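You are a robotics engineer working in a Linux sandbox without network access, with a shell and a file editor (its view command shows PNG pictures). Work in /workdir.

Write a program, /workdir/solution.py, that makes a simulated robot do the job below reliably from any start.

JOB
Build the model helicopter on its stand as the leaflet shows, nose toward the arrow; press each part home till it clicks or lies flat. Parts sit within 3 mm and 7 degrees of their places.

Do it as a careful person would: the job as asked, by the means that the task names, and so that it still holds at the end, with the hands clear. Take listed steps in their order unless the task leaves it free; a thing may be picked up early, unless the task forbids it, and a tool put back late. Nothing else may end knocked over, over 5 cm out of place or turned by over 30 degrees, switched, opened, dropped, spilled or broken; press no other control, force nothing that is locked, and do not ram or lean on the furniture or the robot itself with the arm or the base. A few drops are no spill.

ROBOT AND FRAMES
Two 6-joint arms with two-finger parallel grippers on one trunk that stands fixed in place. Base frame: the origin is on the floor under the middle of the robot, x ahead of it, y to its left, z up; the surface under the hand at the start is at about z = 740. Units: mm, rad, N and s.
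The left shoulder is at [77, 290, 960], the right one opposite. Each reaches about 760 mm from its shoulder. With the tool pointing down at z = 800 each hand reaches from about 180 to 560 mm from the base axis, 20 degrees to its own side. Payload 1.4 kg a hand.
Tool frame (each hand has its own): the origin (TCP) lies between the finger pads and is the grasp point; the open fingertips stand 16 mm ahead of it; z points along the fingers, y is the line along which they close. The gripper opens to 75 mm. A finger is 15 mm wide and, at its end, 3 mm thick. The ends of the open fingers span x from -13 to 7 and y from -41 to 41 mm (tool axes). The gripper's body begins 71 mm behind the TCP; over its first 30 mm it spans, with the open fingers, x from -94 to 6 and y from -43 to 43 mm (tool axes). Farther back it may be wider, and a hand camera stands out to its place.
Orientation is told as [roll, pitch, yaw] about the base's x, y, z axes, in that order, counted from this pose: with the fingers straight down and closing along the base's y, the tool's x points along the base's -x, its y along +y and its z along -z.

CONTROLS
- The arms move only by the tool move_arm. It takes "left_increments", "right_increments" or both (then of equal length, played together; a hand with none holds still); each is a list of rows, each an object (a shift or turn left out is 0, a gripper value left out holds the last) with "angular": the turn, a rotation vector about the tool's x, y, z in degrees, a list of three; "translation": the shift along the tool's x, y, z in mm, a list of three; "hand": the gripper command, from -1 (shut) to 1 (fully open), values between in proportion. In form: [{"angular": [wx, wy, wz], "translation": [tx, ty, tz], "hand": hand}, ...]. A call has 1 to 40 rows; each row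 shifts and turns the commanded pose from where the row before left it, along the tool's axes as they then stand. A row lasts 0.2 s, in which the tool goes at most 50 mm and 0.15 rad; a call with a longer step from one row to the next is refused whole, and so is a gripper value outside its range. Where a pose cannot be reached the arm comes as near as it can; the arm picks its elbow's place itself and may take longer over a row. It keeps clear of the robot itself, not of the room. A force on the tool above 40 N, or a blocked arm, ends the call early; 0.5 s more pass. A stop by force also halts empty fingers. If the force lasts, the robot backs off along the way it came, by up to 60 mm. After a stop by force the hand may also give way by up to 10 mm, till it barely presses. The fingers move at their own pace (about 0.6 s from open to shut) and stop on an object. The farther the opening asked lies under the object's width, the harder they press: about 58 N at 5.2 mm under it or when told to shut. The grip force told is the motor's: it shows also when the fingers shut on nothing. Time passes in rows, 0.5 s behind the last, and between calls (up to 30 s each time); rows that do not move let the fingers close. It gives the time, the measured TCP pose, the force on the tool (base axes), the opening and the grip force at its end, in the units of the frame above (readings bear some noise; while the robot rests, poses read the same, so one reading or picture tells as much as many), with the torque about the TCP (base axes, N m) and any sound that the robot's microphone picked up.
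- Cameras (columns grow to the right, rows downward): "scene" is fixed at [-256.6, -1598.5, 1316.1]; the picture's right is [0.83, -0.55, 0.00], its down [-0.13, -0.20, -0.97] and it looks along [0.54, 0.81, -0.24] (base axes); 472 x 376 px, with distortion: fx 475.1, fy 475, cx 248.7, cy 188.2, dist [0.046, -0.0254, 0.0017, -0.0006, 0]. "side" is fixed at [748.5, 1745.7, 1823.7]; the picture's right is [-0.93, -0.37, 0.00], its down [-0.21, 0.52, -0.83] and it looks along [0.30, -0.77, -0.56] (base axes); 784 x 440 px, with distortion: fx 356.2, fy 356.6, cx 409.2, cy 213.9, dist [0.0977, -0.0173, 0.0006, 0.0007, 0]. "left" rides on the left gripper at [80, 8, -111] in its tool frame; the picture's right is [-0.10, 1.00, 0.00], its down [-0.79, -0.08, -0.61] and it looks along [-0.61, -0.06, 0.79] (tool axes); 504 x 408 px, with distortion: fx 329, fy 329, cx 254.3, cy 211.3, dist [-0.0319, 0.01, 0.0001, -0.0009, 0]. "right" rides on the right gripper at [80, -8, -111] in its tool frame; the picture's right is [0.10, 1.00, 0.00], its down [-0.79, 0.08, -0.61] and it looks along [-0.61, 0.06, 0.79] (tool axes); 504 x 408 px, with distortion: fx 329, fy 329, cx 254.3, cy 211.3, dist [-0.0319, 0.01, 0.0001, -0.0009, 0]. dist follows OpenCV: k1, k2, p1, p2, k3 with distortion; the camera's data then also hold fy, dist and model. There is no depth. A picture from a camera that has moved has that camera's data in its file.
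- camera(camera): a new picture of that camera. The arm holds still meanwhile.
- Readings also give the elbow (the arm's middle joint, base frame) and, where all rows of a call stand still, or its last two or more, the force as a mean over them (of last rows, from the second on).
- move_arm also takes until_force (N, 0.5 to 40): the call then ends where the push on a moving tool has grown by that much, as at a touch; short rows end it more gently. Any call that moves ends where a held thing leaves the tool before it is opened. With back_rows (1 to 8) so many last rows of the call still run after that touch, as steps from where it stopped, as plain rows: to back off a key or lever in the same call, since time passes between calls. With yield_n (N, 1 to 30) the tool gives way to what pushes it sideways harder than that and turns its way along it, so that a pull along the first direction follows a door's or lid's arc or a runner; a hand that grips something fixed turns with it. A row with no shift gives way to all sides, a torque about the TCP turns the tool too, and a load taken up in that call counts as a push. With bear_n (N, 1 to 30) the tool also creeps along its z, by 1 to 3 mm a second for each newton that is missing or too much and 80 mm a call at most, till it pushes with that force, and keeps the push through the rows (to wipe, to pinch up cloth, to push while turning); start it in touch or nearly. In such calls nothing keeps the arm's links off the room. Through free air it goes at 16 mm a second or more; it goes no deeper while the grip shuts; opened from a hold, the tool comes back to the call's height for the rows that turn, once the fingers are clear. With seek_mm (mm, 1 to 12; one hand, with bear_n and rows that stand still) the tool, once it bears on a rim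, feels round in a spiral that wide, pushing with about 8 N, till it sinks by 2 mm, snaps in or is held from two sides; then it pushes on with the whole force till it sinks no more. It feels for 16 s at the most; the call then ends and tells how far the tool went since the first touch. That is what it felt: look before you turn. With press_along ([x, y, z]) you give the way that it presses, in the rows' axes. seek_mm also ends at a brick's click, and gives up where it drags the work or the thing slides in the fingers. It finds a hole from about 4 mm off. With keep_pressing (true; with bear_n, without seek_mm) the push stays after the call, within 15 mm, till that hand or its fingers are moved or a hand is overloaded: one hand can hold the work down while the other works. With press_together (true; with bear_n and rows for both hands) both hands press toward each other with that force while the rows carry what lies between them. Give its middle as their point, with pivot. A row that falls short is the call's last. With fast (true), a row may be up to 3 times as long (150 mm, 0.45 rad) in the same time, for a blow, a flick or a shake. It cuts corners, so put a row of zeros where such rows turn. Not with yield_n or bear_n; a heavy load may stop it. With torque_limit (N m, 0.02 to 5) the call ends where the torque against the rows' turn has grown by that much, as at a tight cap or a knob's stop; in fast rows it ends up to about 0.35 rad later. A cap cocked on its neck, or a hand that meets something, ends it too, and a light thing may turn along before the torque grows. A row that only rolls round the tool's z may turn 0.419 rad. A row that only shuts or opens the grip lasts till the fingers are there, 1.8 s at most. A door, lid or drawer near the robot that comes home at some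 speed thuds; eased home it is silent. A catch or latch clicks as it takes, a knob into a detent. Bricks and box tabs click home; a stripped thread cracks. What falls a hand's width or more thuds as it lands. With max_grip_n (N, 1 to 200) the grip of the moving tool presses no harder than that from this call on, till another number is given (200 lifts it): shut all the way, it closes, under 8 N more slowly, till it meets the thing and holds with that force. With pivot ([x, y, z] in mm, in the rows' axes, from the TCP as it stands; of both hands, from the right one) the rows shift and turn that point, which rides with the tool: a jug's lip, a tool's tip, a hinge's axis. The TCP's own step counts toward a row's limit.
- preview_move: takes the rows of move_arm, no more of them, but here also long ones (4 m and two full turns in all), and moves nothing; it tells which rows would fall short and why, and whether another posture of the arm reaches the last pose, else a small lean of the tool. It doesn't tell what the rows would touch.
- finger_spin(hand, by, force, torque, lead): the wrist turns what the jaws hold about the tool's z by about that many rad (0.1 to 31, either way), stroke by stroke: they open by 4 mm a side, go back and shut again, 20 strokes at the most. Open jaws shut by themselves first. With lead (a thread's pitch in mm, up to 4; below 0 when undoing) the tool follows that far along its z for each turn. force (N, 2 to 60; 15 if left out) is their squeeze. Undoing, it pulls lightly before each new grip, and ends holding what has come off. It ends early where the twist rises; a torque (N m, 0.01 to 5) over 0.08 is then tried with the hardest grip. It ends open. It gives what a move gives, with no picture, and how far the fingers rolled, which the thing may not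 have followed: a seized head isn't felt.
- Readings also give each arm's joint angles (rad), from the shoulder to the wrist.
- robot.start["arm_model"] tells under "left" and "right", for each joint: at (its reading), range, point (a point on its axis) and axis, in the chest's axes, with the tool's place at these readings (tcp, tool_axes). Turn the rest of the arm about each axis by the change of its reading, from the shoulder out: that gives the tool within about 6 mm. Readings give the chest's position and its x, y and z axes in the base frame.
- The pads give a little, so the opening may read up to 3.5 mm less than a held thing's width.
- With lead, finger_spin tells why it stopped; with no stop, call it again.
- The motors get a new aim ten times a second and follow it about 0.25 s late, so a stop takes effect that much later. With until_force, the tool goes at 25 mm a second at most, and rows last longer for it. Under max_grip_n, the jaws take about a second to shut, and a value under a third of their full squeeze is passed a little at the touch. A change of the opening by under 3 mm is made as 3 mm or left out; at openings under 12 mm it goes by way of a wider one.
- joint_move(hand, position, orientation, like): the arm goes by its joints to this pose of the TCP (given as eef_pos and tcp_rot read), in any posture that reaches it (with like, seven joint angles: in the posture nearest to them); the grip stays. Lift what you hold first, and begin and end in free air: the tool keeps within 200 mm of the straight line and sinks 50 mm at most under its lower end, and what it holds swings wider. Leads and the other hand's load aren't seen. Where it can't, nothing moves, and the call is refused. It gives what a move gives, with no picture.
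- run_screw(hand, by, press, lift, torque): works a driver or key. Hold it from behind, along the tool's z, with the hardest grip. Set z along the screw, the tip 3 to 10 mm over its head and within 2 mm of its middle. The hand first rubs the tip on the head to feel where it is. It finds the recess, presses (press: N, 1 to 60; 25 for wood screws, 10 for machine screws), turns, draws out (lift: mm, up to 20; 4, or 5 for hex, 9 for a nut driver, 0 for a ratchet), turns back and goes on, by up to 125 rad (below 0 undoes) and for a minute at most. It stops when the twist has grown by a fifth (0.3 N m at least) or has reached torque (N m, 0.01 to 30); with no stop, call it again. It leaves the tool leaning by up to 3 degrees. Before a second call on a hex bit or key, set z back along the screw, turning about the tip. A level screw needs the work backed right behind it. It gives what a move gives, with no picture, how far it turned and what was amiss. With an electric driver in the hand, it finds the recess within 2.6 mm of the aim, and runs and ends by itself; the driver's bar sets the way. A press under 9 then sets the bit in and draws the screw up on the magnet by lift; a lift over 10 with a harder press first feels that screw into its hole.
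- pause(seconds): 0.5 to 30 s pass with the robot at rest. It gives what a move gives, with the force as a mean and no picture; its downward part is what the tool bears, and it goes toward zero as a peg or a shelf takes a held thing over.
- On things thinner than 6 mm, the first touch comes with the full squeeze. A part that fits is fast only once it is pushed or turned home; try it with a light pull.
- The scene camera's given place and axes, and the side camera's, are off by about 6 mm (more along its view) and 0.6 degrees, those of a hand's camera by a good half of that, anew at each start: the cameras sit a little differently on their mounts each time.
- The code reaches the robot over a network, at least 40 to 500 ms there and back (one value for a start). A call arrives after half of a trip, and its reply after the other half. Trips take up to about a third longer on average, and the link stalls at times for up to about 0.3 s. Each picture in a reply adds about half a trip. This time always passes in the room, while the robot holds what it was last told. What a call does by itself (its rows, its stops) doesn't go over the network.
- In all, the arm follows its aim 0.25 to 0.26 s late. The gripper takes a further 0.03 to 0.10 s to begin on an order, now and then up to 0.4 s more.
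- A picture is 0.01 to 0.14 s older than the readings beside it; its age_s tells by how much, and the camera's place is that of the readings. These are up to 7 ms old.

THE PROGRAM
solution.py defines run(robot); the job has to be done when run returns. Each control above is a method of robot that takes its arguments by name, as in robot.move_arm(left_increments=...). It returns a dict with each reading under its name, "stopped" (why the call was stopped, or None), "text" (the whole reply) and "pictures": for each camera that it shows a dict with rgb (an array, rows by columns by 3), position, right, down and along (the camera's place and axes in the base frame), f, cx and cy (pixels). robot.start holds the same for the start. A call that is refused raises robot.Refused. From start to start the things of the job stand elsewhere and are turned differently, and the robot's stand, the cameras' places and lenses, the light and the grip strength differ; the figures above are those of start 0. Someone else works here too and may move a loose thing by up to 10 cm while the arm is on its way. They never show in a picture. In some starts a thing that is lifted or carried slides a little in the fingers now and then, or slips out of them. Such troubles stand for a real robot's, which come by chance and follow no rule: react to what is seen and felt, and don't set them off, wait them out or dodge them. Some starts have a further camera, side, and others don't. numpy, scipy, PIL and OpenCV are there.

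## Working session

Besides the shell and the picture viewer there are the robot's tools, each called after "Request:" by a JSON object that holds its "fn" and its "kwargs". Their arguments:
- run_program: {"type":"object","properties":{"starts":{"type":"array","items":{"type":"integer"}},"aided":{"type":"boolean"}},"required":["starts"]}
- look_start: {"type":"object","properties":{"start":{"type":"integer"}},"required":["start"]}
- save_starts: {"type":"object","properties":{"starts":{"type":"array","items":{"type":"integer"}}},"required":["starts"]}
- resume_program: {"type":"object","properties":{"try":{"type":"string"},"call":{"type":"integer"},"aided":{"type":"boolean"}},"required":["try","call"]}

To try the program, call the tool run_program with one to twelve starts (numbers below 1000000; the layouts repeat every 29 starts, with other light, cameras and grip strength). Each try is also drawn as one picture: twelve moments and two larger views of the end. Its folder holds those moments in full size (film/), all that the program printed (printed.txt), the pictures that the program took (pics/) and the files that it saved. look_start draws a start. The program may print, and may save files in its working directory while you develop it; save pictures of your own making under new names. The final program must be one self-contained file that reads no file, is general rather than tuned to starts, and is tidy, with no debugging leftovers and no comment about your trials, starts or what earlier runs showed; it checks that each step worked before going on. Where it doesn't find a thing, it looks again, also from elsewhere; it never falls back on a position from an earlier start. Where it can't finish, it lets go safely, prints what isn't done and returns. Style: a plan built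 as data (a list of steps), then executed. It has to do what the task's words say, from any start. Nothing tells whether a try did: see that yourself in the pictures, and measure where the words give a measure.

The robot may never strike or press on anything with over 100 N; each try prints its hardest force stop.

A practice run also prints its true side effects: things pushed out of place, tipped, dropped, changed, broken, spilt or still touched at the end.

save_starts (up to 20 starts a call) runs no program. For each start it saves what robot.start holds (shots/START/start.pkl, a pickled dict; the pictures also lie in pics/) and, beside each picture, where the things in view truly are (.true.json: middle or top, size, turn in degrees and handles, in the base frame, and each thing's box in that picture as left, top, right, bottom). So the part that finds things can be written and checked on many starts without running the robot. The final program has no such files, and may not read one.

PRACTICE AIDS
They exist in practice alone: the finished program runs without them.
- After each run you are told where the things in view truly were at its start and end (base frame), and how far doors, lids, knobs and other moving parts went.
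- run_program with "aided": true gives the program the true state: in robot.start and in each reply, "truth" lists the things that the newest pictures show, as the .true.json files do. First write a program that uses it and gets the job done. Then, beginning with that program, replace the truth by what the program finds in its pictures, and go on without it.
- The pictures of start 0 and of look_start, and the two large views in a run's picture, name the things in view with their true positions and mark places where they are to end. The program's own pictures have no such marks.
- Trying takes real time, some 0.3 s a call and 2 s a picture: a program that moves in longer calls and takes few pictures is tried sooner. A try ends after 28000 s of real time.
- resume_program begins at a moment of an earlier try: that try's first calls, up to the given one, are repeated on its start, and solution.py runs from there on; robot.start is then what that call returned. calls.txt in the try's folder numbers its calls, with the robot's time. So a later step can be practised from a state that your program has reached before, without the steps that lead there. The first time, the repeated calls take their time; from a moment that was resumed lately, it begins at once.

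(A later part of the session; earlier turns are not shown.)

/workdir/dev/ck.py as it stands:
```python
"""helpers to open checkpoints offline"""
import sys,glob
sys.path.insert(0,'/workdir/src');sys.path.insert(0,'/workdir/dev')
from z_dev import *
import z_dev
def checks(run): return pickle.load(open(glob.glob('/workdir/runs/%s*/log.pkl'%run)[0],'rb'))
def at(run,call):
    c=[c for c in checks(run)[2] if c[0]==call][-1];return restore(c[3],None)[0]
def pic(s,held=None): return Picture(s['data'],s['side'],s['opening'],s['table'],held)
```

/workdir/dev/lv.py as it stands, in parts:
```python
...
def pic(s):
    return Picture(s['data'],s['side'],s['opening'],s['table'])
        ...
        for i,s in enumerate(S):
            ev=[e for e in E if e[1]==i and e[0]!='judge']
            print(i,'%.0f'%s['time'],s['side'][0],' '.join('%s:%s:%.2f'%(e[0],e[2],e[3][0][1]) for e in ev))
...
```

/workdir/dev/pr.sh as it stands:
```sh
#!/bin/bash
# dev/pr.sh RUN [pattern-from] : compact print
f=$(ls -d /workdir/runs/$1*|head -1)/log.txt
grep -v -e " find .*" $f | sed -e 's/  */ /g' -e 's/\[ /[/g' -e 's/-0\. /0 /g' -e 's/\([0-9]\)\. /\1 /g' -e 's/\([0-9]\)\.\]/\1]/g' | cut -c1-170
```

Request:
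{"fn": "run_program", "kwargs": {"starts": [0,2,3,5,6,11], "aided": true}}

```text
start 0: the program ran to its end; ended at 1601 s after 854 calls; force stops 0; side effects: none; picture: runs/023_start0/film.png
truly, at the start (base frame, mm): building stand middle [475.0, -10.0, 749.0], turned -90.0 degrees; flight battery middle [559.0, 420.0, 749.0], turned -98.0 degrees; swashplate middle [281.0, -204.0, 746.0], turned 137.0 degrees; lower rotor middle [628.0, 119.0, 747.0], turned -93.0 degrees; rotor spacer middle [568.0, 37.0, 749.0], turned -140.0 degrees; upper rotor middle [649.0, -174.0, 747.0], turned -93.0 degrees; landing gear middle [357.0, 197.0, 757.0], turned 132.0 degrees; helicopter frame middle [526.0, 211.0, 758.0], turned -80.0 degrees; motor middle [346.0, -267.0, 749.0], turned 82.0 degrees; motor middle [475.0, -350.0, 749.0], turned 86.0 degrees; main shaft middle [566.0, -383.0, 756.0], turned 164.0 degrees; receiver middle [551.0, -151.0, 749.0], turned 91.0 degrees; tail boom middle [410.0, -190.0, 757.0], turned 169.0 degrees; canopy middle [473.0, 423.0, 761.0], turned 73.0 degrees; flybar middle [346.0, -20.0, 749.0], turned 119.0 degrees; shaft block middle [572.0, -280.0, 755.0], turned -90.0 degrees
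truly, at the end (base frame, mm): building stand middle [475.0, -10.0, 749.0], turned -90.0 degrees; flight battery middle [475.0, 63.0, 798.0], turned -89.0 degrees; swashplate middle [475.0, -10.0, 838.0], turned -99.0 degrees; lower rotor middle [539.0, -63.0, 787.0], turned -11.0 degrees; rotor spacer middle [568.0, 37.0, 749.0], turned -140.0 degrees; upper rotor middle [644.0, -173.0, 748.0], turned -102.0 degrees; landing gear middle [475.0, -10.0, 769.0], turned 90.0 degrees; helicopter frame middle [475.0, -5.0, 798.0], turned -89.0 degrees; main shaft middle [475.0, -10.0, 846.0], turned 165.0 degrees; tail boom middle [477.0, -155.0, 813.0], turned -89.0 degrees; canopy middle [474.0, 81.0, 810.0], turned -89.0 degrees; flybar middle [346.0, -20.0, 749.0], turned 119.0 degrees; dust cover middle [265.0, -750.0, 779.0], turned -90.0 degrees
Stopped: no way was found to bring the spacer to its place
Not done: fit the spacer; fit the upper rotor; fit the flybar
cpu 115, time 1601, calls 854, pictures 138

start 2: the program ran to its end; ended at 1792 s after 869 calls; force stops 0; side effects: none; picture: runs/023_start2/film.png
truly, at the start (base frame, mm): building stand middle [385.0, 79.0, 749.0], turned 47.0 degrees; flight battery middle [394.0, 509.0, 749.0], turned -70.0 degrees; swashplate middle [280.0, -193.0, 746.0], turned 14.0 degrees; lower rotor middle [627.0, 175.0, 747.0], turned -90.0 degrees; rotor spacer middle [511.0, 20.0, 749.0], turned -97.0 degrees; upper rotor middle [644.0, -117.0, 747.0], turned -92.0 degrees; landing gear middle [314.0, 279.0, 757.0], turned -175.0 degrees; helicopter frame middle [549.0, 238.0, 758.0], turned -100.0 degrees; motor middle [458.0, -68.0, 749.0], turned -64.0 degrees; motor middle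 [588.0, -37.0, 749.0], turned 139.0 degrees; main shaft middle [533.0, -238.0, 756.0], turned -3.0 degrees; receiver middle [314.0, -302.0, 749.0], turned 97.0 degrees; tail boom middle [569.0, -326.0, 757.0], turned -26.0 degrees; canopy middle [569.0, 514.0, 761.0], turned 110.0 degrees; flybar middle [391.0, -136.0, 749.0], turned -5.0 degrees; shaft block middle [572.0, -230.0, 755.0], turned -90.0 degrees
truly, at the end (base frame, mm): building stand middle [305.0, 16.0, 749.0], turned 62.0 degrees; flight battery middle [270.0, -47.0, 797.0], turned -119.0 degrees; swashplate middle [304.0, 16.0, 838.0], turned 38.0 degrees; lower rotor middle [305.0, 16.0, 851.0], turned -53.0 degrees; rotor spacer middle [305.0, 16.0, 867.0], turned -135.0 degrees; upper rotor middle [502.0, 97.0, 747.0], turned 41.0 degrees; landing gear middle [305.0, 16.0, 769.0], turned -119.0 degrees; helicopter frame middle [302.0, 12.0, 798.0], turned 61.0 degrees; motor middle [318.0, 42.0, 806.0], turned -40.0 degrees; motor middle [291.0, -9.0, 806.0], turned -121.0 degrees; main shaft middle [305.0, 16.0, 846.0], turned -135.0 degrees; receiver middle [333.0, 69.0, 797.0], turned -119.0 degrees; tail boom middle [374.0, 144.0, 813.0], turned 61.0 degrees; canopy middle [261.0, -64.0, 810.0], turned 61.0 degrees; flybar middle [304.0, 16.0, 900.0], turned 61.0 degrees; dust cover middle [265.0, -700.0, 779.0], turned -90.0 degrees
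The helicopter is built.
cpu 142, time 1792, calls 869, pictures 136

start 3: the program ran to its end; ended at 1477 s after 760 calls; force stops 1, the hardest at 41 N; side effects: none; picture: runs/023_start3/film.png
truly, at the start (base frame, mm): building stand middle [371.0, -3.0, 749.0], turned 91.0 degrees; flight battery middle [585.0, 275.0, 749.0], turned 24.0 degrees; swashplate middle [491.0, -219.0, 746.0], turned -7.0 degrees; lower rotor middle [621.0, 51.0, 747.0], turned -86.0 degrees; rotor spacer middle [542.0, -212.0, 749.0], turned -46.0 degrees; upper rotor middle [662.0, -251.0, 747.0], turned 89.0 degrees; landing gear middle [367.0, 193.0, 757.0], turned 128.0 degrees; helicopter frame middle [510.0, 127.0, 758.0], turned -90.0 degrees; motor middle [560.0, -35.0, 749.0], turned 159.0 degrees; motor middle [395.0, -204.0, 749.0], turned 58.0 degrees; main shaft middle [611.0, -355.0, 756.0], turned -2.0 degrees; receiver middle [415.0, -290.0, 749.0], turned 5.0 degrees; tail boom middle [373.0, -388.0, 757.0], turned -110.0 degrees; canopy middle [461.0, 336.0, 761.0], turned -76.0 degrees; flybar middle [508.0, -138.0, 749.0], turned -174.0 degrees; shaft block middle [572.0, -330.0, 755.0], turned -90.0 degrees
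truly, at the end (base frame, mm): building stand middle [372.0, -3.0, 749.0], turned 91.0 degrees; flight battery middle [373.0, -77.0, 798.0], turned -89.0 degrees; swashplate middle [371.0, -4.0, 838.0], turned 93.0 degrees; lower rotor middle [414.0, 42.0, 785.0], turned -7.0 degrees; upper rotor middle [371.0, -3.0, 869.0], turned 53.0 degrees; landing gear middle [372.0, -3.0, 769.0], turned 91.0 degrees; helicopter frame middle [372.0, -8.0, 798.0], turned 91.0 degrees; motor middle [371.0, 26.0, 806.0], turned 62.0 degrees; motor middle [372.0, -33.0, 807.0], turned -113.0 degrees; main shaft middle [372.0, -3.0, 846.0], turned 51.0 degrees; receiver middle [371.0, 57.0, 797.0], turned 90.0 degrees; tail boom middle [371.0, 142.0, 813.0], turned 90.0 degrees; canopy middle [372.0, -95.0, 810.0], turned 91.0 degrees; flybar middle [372.0, -3.0, 900.0], turned -90.0 degrees; shaft block middle [572.0, -330.0, 755.0], turned -90.0 degrees
Not done: press home a part that has come loose
cpu 110, time 1477, calls 760, pictures 121

start 5: the program ran to its end; ended at 2606 s after 1219 calls; force stops 0; side effects: none; picture: runs/023_start5/film.png
truly, at the start (base frame, mm): building stand middle [512.0, -97.0, 749.0], turned 105.0 degrees; flight battery middle [659.0, 330.0, 749.0], turned -68.0 degrees; swashplate middle [627.0, -9.0, 746.0], turned -63.0 degrees; lower rotor middle [677.0, 75.0, 747.0], turned -90.0 degrees; rotor spacer middle [393.0, -183.0, 749.0], turned -115.0 degrees; upper rotor middle [717.0, -217.0, 747.0], turned -84.0 degrees; landing gear middle [368.0, 144.0, 757.0], turned -105.0 degrees; helicopter frame middle [566.0, 188.0, 758.0], turned -76.0 degrees; motor middle [621.0, -111.0, 749.0], turned -63.0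 degrees; motor middle [509.0, -264.0, 749.0], turned -87.0 degrees; main shaft middle [301.0, -251.0, 756.0], turned -131.0 degrees; receiver middle [626.0, -253.0, 749.0], turned -2.0 degrees; tail boom middle [529.0, -378.0, 765.0], turned -58.0 degrees; canopy middle [408.0, 286.0, 761.0], turned -43.0 degrees; flybar middle [365.0, -75.0, 749.0], turned 111.0 degrees; shaft block middle [622.0, -330.0, 755.0], turned -90.0 degrees
truly, at the end (base frame, mm): building stand middle [509.0, -97.0, 749.0], turned 106.0 degrees; flight battery middle [529.0, -168.0, 798.0], turned -75.0 degrees; swashplate middle [509.0, -97.0, 838.0], turned -67.0 degrees; lower rotor middle [509.0, -97.0, 851.0], turned -134.0 degrees; rotor spacer middle [509.0, -97.0, 867.0], turned 23.0 degrees; upper rotor middle [509.0, -97.0, 883.0], turned 56.0 degrees; landing gear middle [509.0, -97.0, 769.0], turned -75.0 degrees; helicopter frame middle [510.0, -102.0, 798.0], turned 105.0 degrees; motor middle [516.0, -125.0, 806.0], turned 100.0 degrees; motor middle [501.0, -69.0, 806.0], turned 143.0 degrees; main shaft middle [509.0, -97.0, 846.0], turned -14.0 degrees; receiver middle [493.0, -39.0, 797.0], turned 104.0 degrees; tail boom middle [471.0, 44.0, 813.0], turned 105.0 degrees; canopy middle [533.0, -185.0, 810.0], turned 106.0 degrees; flybar middle [509.0, -97.0, 900.0], turned -75.0 degrees; dust cover middle [315.0, -800.0, 779.0], turned -90.0 degrees
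The helicopter is built.
cpu 132, time 2606, calls 1219, pictures 166

start 6: the program ran to its end; ended at 2135 s after 1146 calls; force stops 1, the hardest at 41 N; side effects: none; picture: runs/023_start6/film.png
truly, at the start (base frame, mm): building stand middle [514.0, 154.0, 749.0], turned -90.0 degrees; flight battery middle [430.0, 457.0, 749.0], turned -149.0 degrees; swashplate middle [547.0, -185.0, 746.0], turned -60.0 degrees; lower rotor middle [677.0, 225.0, 747.0], turned -90.0 degrees; rotor spacer middle [566.0, -74.0, 749.0], turned 32.0 degrees; upper rotor middle [700.0, -105.0, 747.0], turned -95.0 degrees; landing gear middle [324.0, 327.0, 757.0], turned 116.0 degrees; helicopter frame middle [614.0, 243.0, 758.0], turned -89.0 degrees; motor middle [371.0, -151.0, 749.0], turned 32.0 degrees; motor middle [320.0, -70.0, 749.0], turned 90.0 degrees; main shaft middle [473.0, -171.0, 756.0], turned -147.0 degrees; receiver middle [581.0, -263.0, 749.0], turned -54.0 degrees; tail boom middle [450.0, -315.0, 757.0], turned 171.0 degrees; canopy middle [326.0, 154.0, 761.0], turned 23.0 degrees; flybar middle [326.0, 25.0, 749.0], turned -53.0 degrees; dust cover middle [315.0, -650.0, 779.0], turned -90.0 degrees
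truly, at the end (base frame, mm): building stand middle [514.0, 153.0, 749.0], turned -91.0 degrees; flight battery middle [517.0, 227.0, 798.0], turned 89.0 degrees; swashplate middle [514.0, 153.0, 838.0], turned -40.0 degrees; lower rotor middle [514.0, 153.0, 851.0], turned -24.0 degrees; rotor spacer middle [649.0, 327.0, 747.0], turned 139.0 degrees; upper rotor middle [514.0, 153.0, 865.0], turned -115.0 degrees; landing gear middle [514.0, 153.0, 769.0], turned 89.0 degrees; helicopter frame middle [515.0, 158.0, 798.0], turned -91.0 degrees; motor middle [514.0, 124.0, 807.0], turned -148.0 degrees; motor middle [515.0, 182.0, 807.0], turned 140.0 degrees; main shaft middle [514.0, 153.0, 846.0], turned -138.0 degrees; receiver middle [513.0, 93.0, 797.0], turned -91.0 degrees; tail boom middle [512.0, 8.0, 813.0], turned -91.0 degrees; canopy middle [517.0, 245.0, 810.0], turned -91.0 degrees; flybar middle [514.0, 153.0, 900.0], turned -90.0 degrees; dust cover middle [315.0, -650.0, 779.0], turned -90.0 degrees
Not done: press home a part that has come loose
cpu 153, time 2135, calls 1146, pictures 155

start 11: the program ran to its end; ended at 964 s after 400 calls; force stops 0; side effects: none; picture: runs/023_start11/film.png
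truly, at the start (base frame, mm): building stand middle [336.0, -1.0, 749.0], turned 162.0 degrees; flight battery middle [274.0, 200.0, 749.0], turned -106.0 degrees; swashplate middle [297.0, -209.0, 746.0], turned 68.0 degrees; lower rotor middle [618.0, 142.0, 747.0], turned -90.0 degrees; rotor spacer middle [549.0, -423.0, 749.0], turned 28.0 degrees; upper rotor middle [664.0, -141.0, 747.0], turned -77.0 degrees; landing gear middle [433.0, 211.0, 757.0], turned 48.0 degrees; helicopter frame middle [550.0, 203.0, 758.0], turned -84.0 degrees; motor middle [479.0, -136.0, 749.0], turned 38.0 degrees; motor middle [473.0, -338.0, 749.0], turned -92.0 degrees; main shaft middle [529.0, -184.0, 756.0], turned 86.0 degrees; receiver middle [295.0, -278.0, 749.0], turned 158.0 degrees; tail boom middle [505.0, -6.0, 757.0], turned 96.0 degrees; canopy middle [465.0, 416.0, 761.0], turned -33.0 degrees; flybar middle [571.0, -72.0, 749.0], turned -92.0 degrees; shaft block middle [572.0, -280.0, 755.0], turned -90.0 degrees
truly, at the end (base frame, mm): building stand middle [336.0, -1.0, 749.0], turned 162.0 degrees; flight battery middle [405.0, -24.0, 798.0], turned 161.0 degrees; swashplate middle [297.0, -209.0, 746.0], turned 68.0 degrees; lower rotor middle [618.0, 142.0, 747.0], turned -90.0 degrees; rotor spacer middle [549.0, -423.0, 749.0], turned 28.0 degrees; upper rotor middle [664.0, -141.0, 747.0], turned -77.0 degrees; landing gear middle [336.0, -1.0, 769.0], turned -19.0 degrees; helicopter frame middle [340.0, -3.0, 798.0], turned 161.0 degrees; motor middle [308.0, 8.0, 806.0], turned 73.0 degrees; motor middle [363.0, -11.0, 806.0], turned -64.0 degrees; main shaft middle [529.0, -184.0, 756.0], turned 86.0 degrees; receiver middle [279.0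, 18.0, 797.0], turned -19.0 degrees; tail boom middle [363.0, 298.0, 757.0], turned -180.0 degrees; canopy middle [465.0, 416.0, 761.0], turned -33.0 degrees; flybar middle [571.0, -72.0, 749.0], turned -92.0 degrees; dust cover middle [265.0, -750.0, 779.0], turned -90.0 degrees
solution.py:2036: RuntimeWarning: invalid value encountered in arccos
  lean = lambda T: '%+d' % (np.degrees(np.arccos(-T[2, 2])) * (-1 if T[2, 0] > 0 else 1)) + ('/t%d' % np.degrees(np.arcsin(T[2, 1])) if abs(T[2, 1]) > .05 else '')  # DEV
Traceback (most recent call last):
  File "solution.py", line 2046, in run
    builder.do(step)
    ~~~~~~~~~~^^^^^^
  File "solution.py", line 2007, in do
    self.act(*self.next_moves(step))
    ~~~~~~~~^^^^^^^^^^^^^^^^^^^^^^^^
  File "solution.py", line 1977, in act
    log("==", step.kind.name, describe(moves))  # DEV
                              ~~~~~~~~^^^^^^^
  File "solution.py", line 2037, in describe
    return ' '.join('SW:' + a.side[0] + lean(a.tool) if isinstance(a, Swing) else a.side[0] + lean(a.tool) + ('s%d' % (a.skew / DEG) if a.skew else '') + 'w%d' % a.width for a in moves)  # DEV
           ~~~~~~~~^^^^^^^^^^^^^^^^^^^^^^^^^^^^^^^^^^^^^^^^^^^^^^^^^^^^^^^^^^^^^^^^^^^^^^^^^^^^^^^^^^^^^^^^^^^^^^^^^^^^^^^^^^^^^^^^^^^^^^^^^^^^^^^^^^^^^^^^^^^^^^^^^^^^^^^^^^^^^^^^^^^^^^
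  File "solution.py", line 2037, in <genexpr>
    return ' '.join('SW:' + a.side[0] + lean(a.tool) if isinstance(a, Swing) else a.side[0] + lean(a.tool) + ('s%d' % (a.skew / DEG) if a.skew else '') + 'w%d' % a.width for a in moves)  # DEV
                                                                                              ~~~~^^^^^^^^
  File "solution.py", line 2036, in <lambda>
    lean = lambda T: '%+d' % (np.degrees(np.arccos(-T[2, 2])) * (-1 if T[2, 0] > 0 else 1)) + ('/t%d' % np.degrees(np.arcsin(T[2, 1])) if abs(T[2, 1]) > .05 else '')  # DEV
                     ~~~~~~^~~~~~~~~~~~~~~~~~~~~~~~~~~~~~~~~~~~~~~~~~~~~~~~~~~~~~~~~~~~~~~~
ValueError: cannot convert float NaN to integer
Not done: fit the main shaft; fit the canopy; fit the tail boom; fit the swashplate; fit the lower rotor; fit the spacer; fit the upper rotor; fit the flybar
cpu 136, time 964, calls 400, pictures 68
```

```bash
cd /workdir; sed -i 's/np.arccos(-T\[2, 2\])) \* (-1/np.arccos(min(1, -T[2, 2]))) * (-1/' src/k_job.py; python dev/sm.py 023_start0 | cut -c1-260; python dev/sm.py 023_start3 swash | cut -c1-300
```

```text
##### 023_start0
139/64 landing gear l+14w29 l+14w29: q0.77
188/76 landing gear l+15w29: |3 SNAP P17 h1.1 R[-0.1 -0.3 0 -0.4 0.1 0.8] q 0.77 0.81
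222/96 frame l+14w13 l+14w13: q0.81
239/108 frame l+14w12: |3 SNAP P17 h1.2 R[0.5 -0.5 0 0.1 0.4 -0.3] q 0.78 0.80
268/127 motor l+45w18 l-45w18: q0.67
284/138 motor l-44w17: SLID(0.68 0.78 112 [0.2 2 0.8 -1.3 0.1 0.9]) |8 L8 s1 SNAP P17 h-0.2 R[0.1 0 0 0.3 0 -1.2] q 0.79 0.91
337/166 motor r+40w18 r-50w18: q0.71
362/178 motor r-49w17: |10 L14
407/205 motor r-50w17: |10 L4 s3 SNAP P17 h1.7 R[0.3 -0.3 0 -0.2 0 -1] q 0.78 0.78
449/232 receiver r+0w21 r+0w21: q0.86
467/244 receiver r+0w20: |6 L10 s2 SNAP P17 h1.2 R[0.4 0.1 0.4 1.3 0.5 2.9] q 0.77 0.86
524/277 battery l+0w23 l+0w23: q0.92
552/290 battery l+0w23: |5 L2 s1 P7 h0.7 R[-0.9 -0.4 0.5 -0.7 0.3 2.5] q 0.70 0.97
582/311 main shaft r+50w5 r-54w5: q0.63
610/324 main shaft r-54w4: |16 s1 SNAP P17 h0.2 R[0.4 -0.7 0 0.2 -0.4 0.6] q 0.74 0.67
651/348 canopy l+14w46 l+14w46: q0.79
679/362 canopy l+15w46: |10 s3 SNAP P17 h1.3 R[0.4 -1.1 0.6 0.9 0 0.2] q 0.74 0.82
720/388 tail boom r+35/t-34w5 r+57/t55w5 r+10w15 r+10w15: q0.71
748/401 tail boom r+57/t54w4 r+10w15 r+10w15: {not there} {find tail boom 0.50 0.49 0.24 0.20 0.15 0.12 0.06 0.11 0.04 0.05 0.05 [462 -267.4 748.8]}
772/414 tail boom r+35/t-34w5 r+57/t55w5 r+10w15 r+10w15: q0.71
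798/428 tail boom r+57/t54w4 r+10w15 r+10w15: {not there} {find tail boom 0.58 0.18 0.22 0.08 0.10 0.12 0.07 0.07 0.09 0.11 [456 -282.1 748.8]}
822/441 tail boom r+35/t-34w5 r+57/t55w5 r+10w15 r+10w15: q0.72
848/455 tail boom r+57/t54w4 r+10w15 r+10w15: {not there} {find tail boom 0.52 0.23 0.31 0.15 0.18 0.14 0.07 0.10 0.04 0.05 [455.7 -277.8 748.8]}
873/469 tail boom r+37/t-34w5 r+58/t55w5 r+10w15 r+10w15: q0.7
897/480 tail boom r+57/t54w4 r+10w15 r+10w15: {not there} {find tail boom 0.42 0.09 0.18 0.43 0.10 0.03 0.04 0.14 0.08 0.11 0.06 0.03 0.08 0.04 [456.}
920/493 tail boom r+37/t-34w5 r+58/t55w5 r+10w15 r+10w15: q0.71
952/511 tail boom r+58/t55w4 r+10w15 r+10w15: {not there} {find tail boom 0.49 0.19 0.49 0.17 0.10 0.09 0.06 0.09 0.07 0.04 0.05 [457.8 -278.7 748.8]}
978/526 tail boom r+34/t-34w5 r+56/t55w5 r+10w15 r+10w15: q0.67
1007/542 tail boom r+56/t55w4 r+10w15 r+10w15: {not there} {find tail boom 0.62 0.62 0.23 0.21 0.05 0.12 0.07 0.15 0.09 0.10 0.04 [461.7 -269.5 748.8]}
1031/557 tail boom r+35/t-34w5 r+57/t55w5 r+10w15 r+10w15: q0.71
1054/568 tail boom r+57/t54w4 r+10w15 r+10w15:
1078/582 tail boom r+10w15 r+10w15: q0.72
1097/594 tail boom r+9w15: SLID(0.65 0.76 166 [-1.6 -4.1 0.3 -2.6 0.4 3.1])
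1106/599 tail boom r+13w15: |11 L14
1149/623 tail boom r+13w15: |11 L14
1200/649 tail boom r+13w15: |12 L14
1255/673 tail boom r+14w15 r-10w15 r-10w15:
1275/685 tail boom r-10w15 r-10w15: q0.72
1298/697 tail boom r-10w15: |9 L1 s2 SNAP P17 h1.1 R[-0.1 1.9 0.2 0 0.6 -1.7] q 0.76 0.72
1336/718 swashplate r-14w24 r-14w24: q0.87
1355/728 swashplate r-15w22: |61 s1 P7 h1.4 R[-0.7 0.2 0 0.1 -0.1 0.8] q 0.72 0.84
1402/760 lower rotor l+45w17 l+45w17: q0.24
1436/776 lower rotor l+44w16 r-14w17 r-14w17: SLID(0.17 0.49 226 [4.6 0.7 3.6 -5.6 0.9 3.6])
1451/781 lower rotor l+44w16: |48 s48 L11 s53 L3 s56 L4 s23 R[0.4 -4 -0.4 0.4 -2.5 0.3] q 0.76 0.26
1560/837 spacer l+25w14 l+25w14: {route cost 2.15} {not there} {find None None} {route cost 1.58} {find spacer 0.48 0.65 0.27 0.31 0.30 0.26 0.20 [565.2 28.2 757.5]}
1597/840 spacer: {TROUBLE no way was found to bring the spacer to its place}
1597/853 spacer: {TROUBLE no way was found to bring the spacer to its place}
1597/853 spacer: {TROUBLE no way was found to bring the spacer to its place}
##### 023_start3
1040/523 swashplate r-4w24 r-4w24: q0.74
1068/536 swashplate r-5w23: |61 s1 P27 h-7.0 R[-0.6 1 0 -0.2 0.2 -0.4] q 0.65 0.84
1122/571 lower rotor l+45w17 l+45w17: q0.61
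1152/583 lower rotor l+45w16: |58 L14
1198/609 lower rotor l+45w16: |57 L7 s26 L14 R[-0.3 4.1 -2.2 -2.1 1 3.8] q 0.53 0.10
1275/649 spacer r-4w14 r-4w14: q0.87
1305/662 spacer r-4w13: |41 L3 s-0 P7 h-13.6 R[0.7 0.3 0 -0.1 -0.6 0] q 0.66 0.41
1347/687 upper rotor r+45w17 r+45w17: q0.21
1372/700 upper rotor r+45w16: |15 s0 P7 h-10.3 R[0.5 -3 -10.6 0.4 -1.3 6.6] q 0.46 0.25
1406/720 flybar r+10w15 r+10w15: {wide None 0.76} q0.7
1430/733 flybar r+9w14: |2 s3 SNAP {> stopped in row 6 (right hand): the force on the tool passed its limit at 41 N (the readi} P32 h-10.6 R[-1.5 0.2 0.2 -0.7 -0.2 1] q 0.59 0.69
```

```bash
cd /workdir; export OMP_NUM_THREADS=1; python dev/lv.py 023_start0 list | tail -22 | head -12; python dev/lv.py 023_start3 list | tail -22; dev/pr.sh 023_start0 | awk '$1>=1402 && $1<=1562' | grep -v "leg " | cut -c1-130
```

```text
5 30 l measure:landing gear:0.82
6 41 r measure:swashplate:0.95
7 45 r measure:main shaft:0.75 measure:motor:0.75 measure:motor:0.74
8 47 r measure:shaft block:0.80 measure:main shaft:0.71
9 53 r measure:upper rotor:0.93 measure:lower rotor:0.80 measure:shaft block:0.82 measure:receiver:0.87 measure:spacer:0.83
10 56 r measure:tail boom:0.72 measure:flybar:0.88 measure:motor:0.80 measure:receiver:0.89
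11 60 r measure:tail boom:0.82 measure:flybar:0.76 measure:motor:0.82 measure:swashplate:0.90
12 68 r measure:stand:0.83
13 73 r measure:stand:0.80
14 78 r measure:stand:0.85
15 83 r measure:stand:0.85
16 89 r measure:stand:0.83
5 26 l measure:model0:0.83 measure:landing gear:0.79
6 37 r measure:tail boom:0.75
7 41 r measure:shaft block:0.71 measure:main shaft:0.64 measure:tail boom:0.71 measure:motor:0.69 measure:receiver:0.83
8 43 r measure:upper rotor:0.92 measure:shaft block:0.73 measure:main shaft:0.57 measure:swashplate:0.88 measure:spacer:0.83
9 48 r measure:upper rotor:0.92 measure:lower rotor:0.80 measure:flybar:0.83 measure:motor:0.75 measure:spacer:0.80
10 51 r measure:flybar:0.80 measure:motor:0.67 measure:receiver:0.80 measure:swashplate:0.91
11 55 r 
12 63 r measure:stand:0.83
13 69 r measure:stand:0.71
14 74 r measure:stand:0.76
15 79 r measure:stand:0.78
16 84 r measure:stand:0.71
17 90 r measure:stand:0.69
18 105 l measure:stand:0.82
19 110 l measure:stand:0.70
20 114 l measure:stand:0.72
21 119 l measure:stand:0.81
22 124 l measure:stand:0.76
23 130 l measure:stand:0.74
24 169 l measure:landing gear:0.81
25 177 l grip:landing gear:0.79
26 184 l 
 1402 model [0.1 0.1 0.3 0.7 1.1 0.2] q 0.72 1710
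 1402 locate swashplate [-0.7 0.2 -0.2 0.1 -0.1 0.8] q 0.84 73
 1402 RESULT swashplate [-0.7 0.2 0 0.1 -0.1 0.8] q 0.72 0.84
 1402 CHECK 760
 1402 == lower rotor l+45w17 l+45w17
 1432 down [0.8 0 0.6] None [-2.3 0.2 0.1]
 1434 shut [0.3 -0.1 0.3] width 16.3 17.6 [0 -0.1 0 ]
 1434 grip [0.5 0.3 0.1 3.8 -0.5 0.2] q 0.24 213 [np.float64(0.24), np.float64(0.28)]
 1436 CHECK 776
 1436 == lower rotor l+44w16 r-14w17 r-14w17
 1451 held q 0.17 0.49 226 [4.6 0.7 3.6 -5.6 0.9 3.6]
 1451 slid
 1451 CHECK 781
 1451 == lower rotor l+44w16
 1460 held q 0.79 0.79 205 [-1.5 -1 1 0.7 0 -0.8]
 1460 model [0 -0.1 0.5 -0.3 0 0 ] q 0.79 280
 1460 locate main shaft [-0.1 -0.2 0 0 0 -0.1] q 0.66 89
 1473 land [-0.3 -2 0.2] [7 -5.3 47.3] h 47.66 F [0.5 -0.6 1.3]
 1475 slide [-0.3 -3.1 0.2] [7.7 -5.6 46.9] h 48.25 F [-0.8 -0.1 5.2]
 1507 slide [1.6 -9.5 2 ] [28.1 -9 50.9] h 53.41 F [-5.8 4.2 10.2]
 1522 slide [-3.1 -11.1 0.8] [26.8 -23.8 54 ] h 55.53 F [-4.7 3.2 6.1]
 1554 slide [-4 -15.8 0.1] [50.4 -47.5 21.5] h 22.78 F [-0.1 0.3 5.1]
 1560 model [0 0 0 -1.5 -2.4 0.7] q 0.76 57
 1560 locate lower rotor [0.4 -4 -0.4 0.4 -2.5 0.3] q 0.26 120
 1560 RESULT lower rotor [0.4 -4 -0.4 0.4 -2.5 0.3] q 0.76 0.26
 1560 CHECK 837
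 1560 == spacer l+25w14 l+25w14
 1560 route cost 2.15Traceback (most recent call last):
  File "/workdir/dev/lv.py", line 23, in <module>
    print(i,'%.0f'%s['time'],s['side'][0],' '.join('%s:%s:%.2f'%(e[0],e[2],e[3][0][1]) for e in ev))
                                          ~~~~~~~~^^^^^^^^^^^^^^^^^^^^^^^^^^^^^^^^^^^^^^^^^^^^^^^^^
  File "/workdir/dev/lv.py", line 23, in <genexpr>
    print(i,'%.0f'%s['time'],s['side'][0],' '.join('%s:%s:%.2f'%(e[0],e[2],e[3][0][1]) for e in ev))
                                                   ~~~~~~~~~~~~^~~~~~~~~~~~~~~~~~~~~~~
TypeError: must be real number, not str
Traceback (most recent call last):
  File "/workdir/dev/lv.py", line 23, in <module>
    print(i,'%.0f'%s['time'],s['side'][0],' '.join('%s:%s:%.2f'%(e[0],e[2],e[3][0][1]) for e in ev))
                                          ~~~~~~~~^^^^^^^^^^^^^^^^^^^^^^^^^^^^^^^^^^^^^^^^^^^^^^^^^
  File "/workdir/dev/lv.py", line 23, in <genexpr>
    print(i,'%.0f'%s['time'],s['side'][0],' '.join('%s:%s:%.2f'%(e[0],e[2],e[3][0][1]) for e in ev))
                                                   ~~~~~~~~~~~~^~~~~~~~~~~~~~~~~~~~~~~
TypeError: must be real number, not str
```

```bash
cd /workdir; export OMP_NUM_THREADS=1; sed -i "s/and e\[0\]!='judge'\]/and e[0] not in('judge','before')]/" dev/lv.py; python dev/lv.py 023_start0 list | tail -n 14 | head -9; python dev/lv.py 023_start3 list | tail -22; dev/pr.sh 023_start0 | awk '$1>=1473 && $1<=1510' | cut -c1-130
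```

```text
124 1420 l measure:lower rotor:0.86
125 1434 l grip:lower rotor:0.24
126 1449 l 
127 1451 l held:lower rotor:0.49
128 1457 l 
129 1460 l held:lower rotor:0.79 model:model10:0.79 locate:main shaft:0.66
130 1560 l model:model11:0.76 locate:lower rotor:0.26
131 1571 l measure:spacer:0.00
132 1578 l 
99 1140 l measure:lower rotor:0.68
100 1150 l grip:lower rotor:0.61
101 1157 l 
102 1159 l held:lower rotor:0.75 model:model10:0.81 locate:main shaft:0.81
103 1200 l 
104 1203 l held:lower rotor:0.78 model:model10:0.78 locate:main shaft:0.79
105 1275 l model:model11:0.53 locate:lower rotor:0.10
106 1291 r measure:spacer:0.72
107 1303 r grip:spacer:0.87
108 1315 r 
109 1317 r held:spacer:0.83 model:model11:0.69 locate:main shaft:0.71
110 1347 r model:model12:0.66 locate:spacer:0.41
111 1360 r measure:upper rotor:0.76
112 1371 r grip:upper rotor:0.21
113 1380 r 
114 1381 r held:upper rotor:0.25 model:model12:0.62 locate:main shaft:0.81
115 1406 r model:model13:0.46 locate:upper rotor:0.25
116 1416 r measure:flybar:0.34 wide:flybar:0.76
117 1428 r grip:flybar:0.70
118 1434 r 
119 1438 r held:flybar:0.70 model:model13:0.56 locate:main shaft:0.68
120 1468 r model:model14:0.59 locate:flybar:0.69
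 1473 land [-0.3 -2 0.2] [7 -5.3 47.3] h 47.66 F [0.5 -0.6 1.3]
 1475 slide [-0.3 -3.1 0.2] [7.7 -5.6 46.9] h 48.25 F [-0.8 -0.1 5.2]
 1477 leg [-0.5 -2.2 0.2] [5.5 -5.5 51.3] h 51.34 F [0.7 -0.6 -1.6] [-2 1.5] drag 0.8 push 2.3
 1480 leg [-0.3 -1.3 0.1] [5 -5 50.2] h 50.34 F [1.8 -1 0.7] [1.4 -2.1] drag 2.01 push 4.25
 1482 leg [-0.7 -1.7 0.1] [4.9 -4.2 46.7] h 46.89 F [4.1 -4 0.7] [-0.6 2.4] drag 2.5 push 5.08
 1484 leg [-0.7 -1 -0.1] [2.5 -7 46 ] h 46.59 F [4.3 -2.5 2.3] [-0.3 -2.5] drag 2.5 push 5.87
 1486 leg [-0.3 -1.2 -0.2] [5.1 -3.2 45.9] h 46.47 F [2.3 -4.6 2.3] [1.1 2.2] drag 2.5 push 5.87
 1488 leg [-0.6 -1 0 ] [1.8 -6.5 45.5] h 46.22 F [4 -2 2.7] [-1.8 -1.7] drag 2.5 push 5.85
 1491 leg [-0.2 -0.9 0.1] [5.3 -2.8 45.9] h 46.3 F [1.1 -4 1.7] [2.3 1 ] drag 2.5 push 5.62
 1493 leg [-0.5 -1.6 -0.1] [2.1 -5 45.7] h 46.42 F [6.6 -4.7 2.8] [-2.5 -0.2] drag 2.5 push 5.93
 1495 leg [0 -0.6 0 ] [4.9 -2 45.6] h 46.14 F [0.8 -4.5 2.3] [2.4 -0.7] drag 2.5 push 5.68
 1497 leg [-0.5 -1.5 -0.2] [3 -3.7 45.6] h 46.28 F [6.3 -5 2.7] [-2 1.5] drag 2.5 push 5.68
 1499 leg [-0.1 -0.8 0 ] [3.9 -2.6 45.3] h 45.72 F [3.8 -3.4 1.7] [1.4 -2.1] drag 2.5 push 5.49
 1507 slide [1.6 -9.5 2 ] [28.1 -9 50.9] h 53.41 F [-5.8 4.2 10.2]
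```

```bash
cd /workdir; export OMP_NUM_THREADS=1; python dev/lv.py 023_start0 124 125 127 129 130 o=a c=3;python dev/lv.py 023_start3 100 104 105 112 114 115 o=b; python - <<'E'
import sys
sys.path.insert(0,'/workdir/dev')
from ck import *
S,E,C=checks('023_start0')
for n in range(124,131):
    print(n,[(t['centre'],t['yaw'],t['tilt']) for t in S[n]['truth'] if t['name']=='lower rotor'],pic(S[n]).q*10,S[n]['opening'])
S,E,C=checks('023_start3')
for n in range(99,116):
    print(n,[(t['name'][:1],t['centre'],t['yaw'],t['tilt']) for t in S[n]['truth'] if 'rotor' in t['name'] and t['centre'][2]>755],pic(S[n]).q*10,S[n]['opening'])
E
```

```text
124 [([628.0, 119.0, 747.0], -93.0, 0)] [ 1.5 12.4  7.3  7.4  8.6 -9.6] 74.9
125 [([626.0, 120.0, 748.0], -88.0, 1)] [ 1.6 12.7  8.   6.5  8.6 -9.5] 16.3
126 [([290.0, -119.0, 798.0], -78.0, 1)] [10.5  5.2 20.6 -2.3 15.2 -0.2] 16.3
127 [([277.0, -144.0, 764.0], -81.0, 1)] [11.   6.6 20.  -3.1 15.1 -0.1] 16.3
128 [([485.0, 16.0, 945.0], -23.0, 1)] [ 6.6  4.4 15.1  4.9 18.9  4.1] 16.3
129 [([478.0, -13.0, 918.0], -27.0, 1)] [ 7.1  5.  15.3  4.  18.7  4. ] 16.3
130 [([539.0, -63.0, 787.0], -11.0, 67)] [ 7.   6.1 16.1 -1.2 19.1  4.3] 74.9
99 [] [ 3.  11.9  8.6  5.2 10.1 -6.6] 74.5
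100 [] [ 3.  12.4  8.9  4.3 10.1 -6.6] 16.4
101 [('l', [382.0, 20.0, 949.0], -22.0, 1)] [ 8.5  1.7 18.5  5.  20.7  5.8] 16.4
102 [('l', [376.0, -4.0, 920.0], -25.0, 1)] [ 9.   2.5 18.8  4.  20.7  5.8] 16.4
103 [('l', [378.0, 18.0, 945.0], -23.0, 1)] [ 8.6  1.7 18.6  4.9 20.6  5.7] 16.2
104 [('l', [376.0, -4.0, 915.0], -26.0, 1)] [ 9.   2.5 18.9  3.9 20.6  5.7] 16.2
105 [('l', [413.0, 43.0, 786.0], -6.0, 68)] [ 9.1  2.1 19.5  1.4 20.8  5.8] 75.0
106 [('l', [413.0, 43.0, 786.0], -6.0, 68)] [  3.   10.9   9.1  11.2  16.6 -10.6] 75.0
107 [('l', [413.0, 43.0, 786.0], -6.0, 68)] [  3.   11.5   9.4  10.5  16.6 -10.6] 13.9
108 [('l', [413.0, 43.0, 786.0], -6.0, 68), ('r', [379.0, -24.0, 951.0], 169.0, 1)] [ 5.9  5.1 12.6 13.2 15.  17.6] 13.9
109 [('l', [413.0, 43.0, 786.0], -6.0, 68), ('r', [372.0, -2.0, 924.0], 172.0, 1)] [ 6.4  5.4 13.2 12.1 14.9 17.7] 13.9
110 [('l', [414.0, 43.0, 785.0], -6.0, 67), ('r', [372.0, -3.0, 853.0], -180.0, 0)] [ 6.4  5.7 14.5 10.4 14.8 17.7] 75.0
111 [('l', [414.0, 43.0, 785.0], -6.0, 67)] [-0.6 12.5  7.1  7.4  8.8 -9. ] 75.0
112 [('l', [414.0, 43.0, 785.0], -6.0, 67)] [-0.6 13.   7.2  6.8  8.8 -9.1] 16.4
113 [('l', [414.0, 43.0, 785.0], -6.0, 67), ('r', [372.0, -3.0, 853.0], -180.0, 0), ('u', [377.0, -26.0, 949.0], 51.0, 2)] [ 7.6 -0.  20.6  2.4 16.9  2. ] 16.4
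114 [('l', [414.0, 43.0, 785.0], -6.0, 67), ('r', [372.0, -3.0, 853.0], -180.0, 0), ('u', [371.0, -3.0, 921.0], 53.0, 2)] [ 8.1  0.7 21.   1.3 16.9  2.1] 16.4
115 [('l', [414.0, 43.0, 785.0], -6.0, 67), ('r', [371.0, -4.0, 853.0], 180.0, 0), ('u', [372.0, -3.0, 869.0], 53.0, 0)] [ 8.2  1.  21.5  0.4 17.1  2.4] 74.5
```

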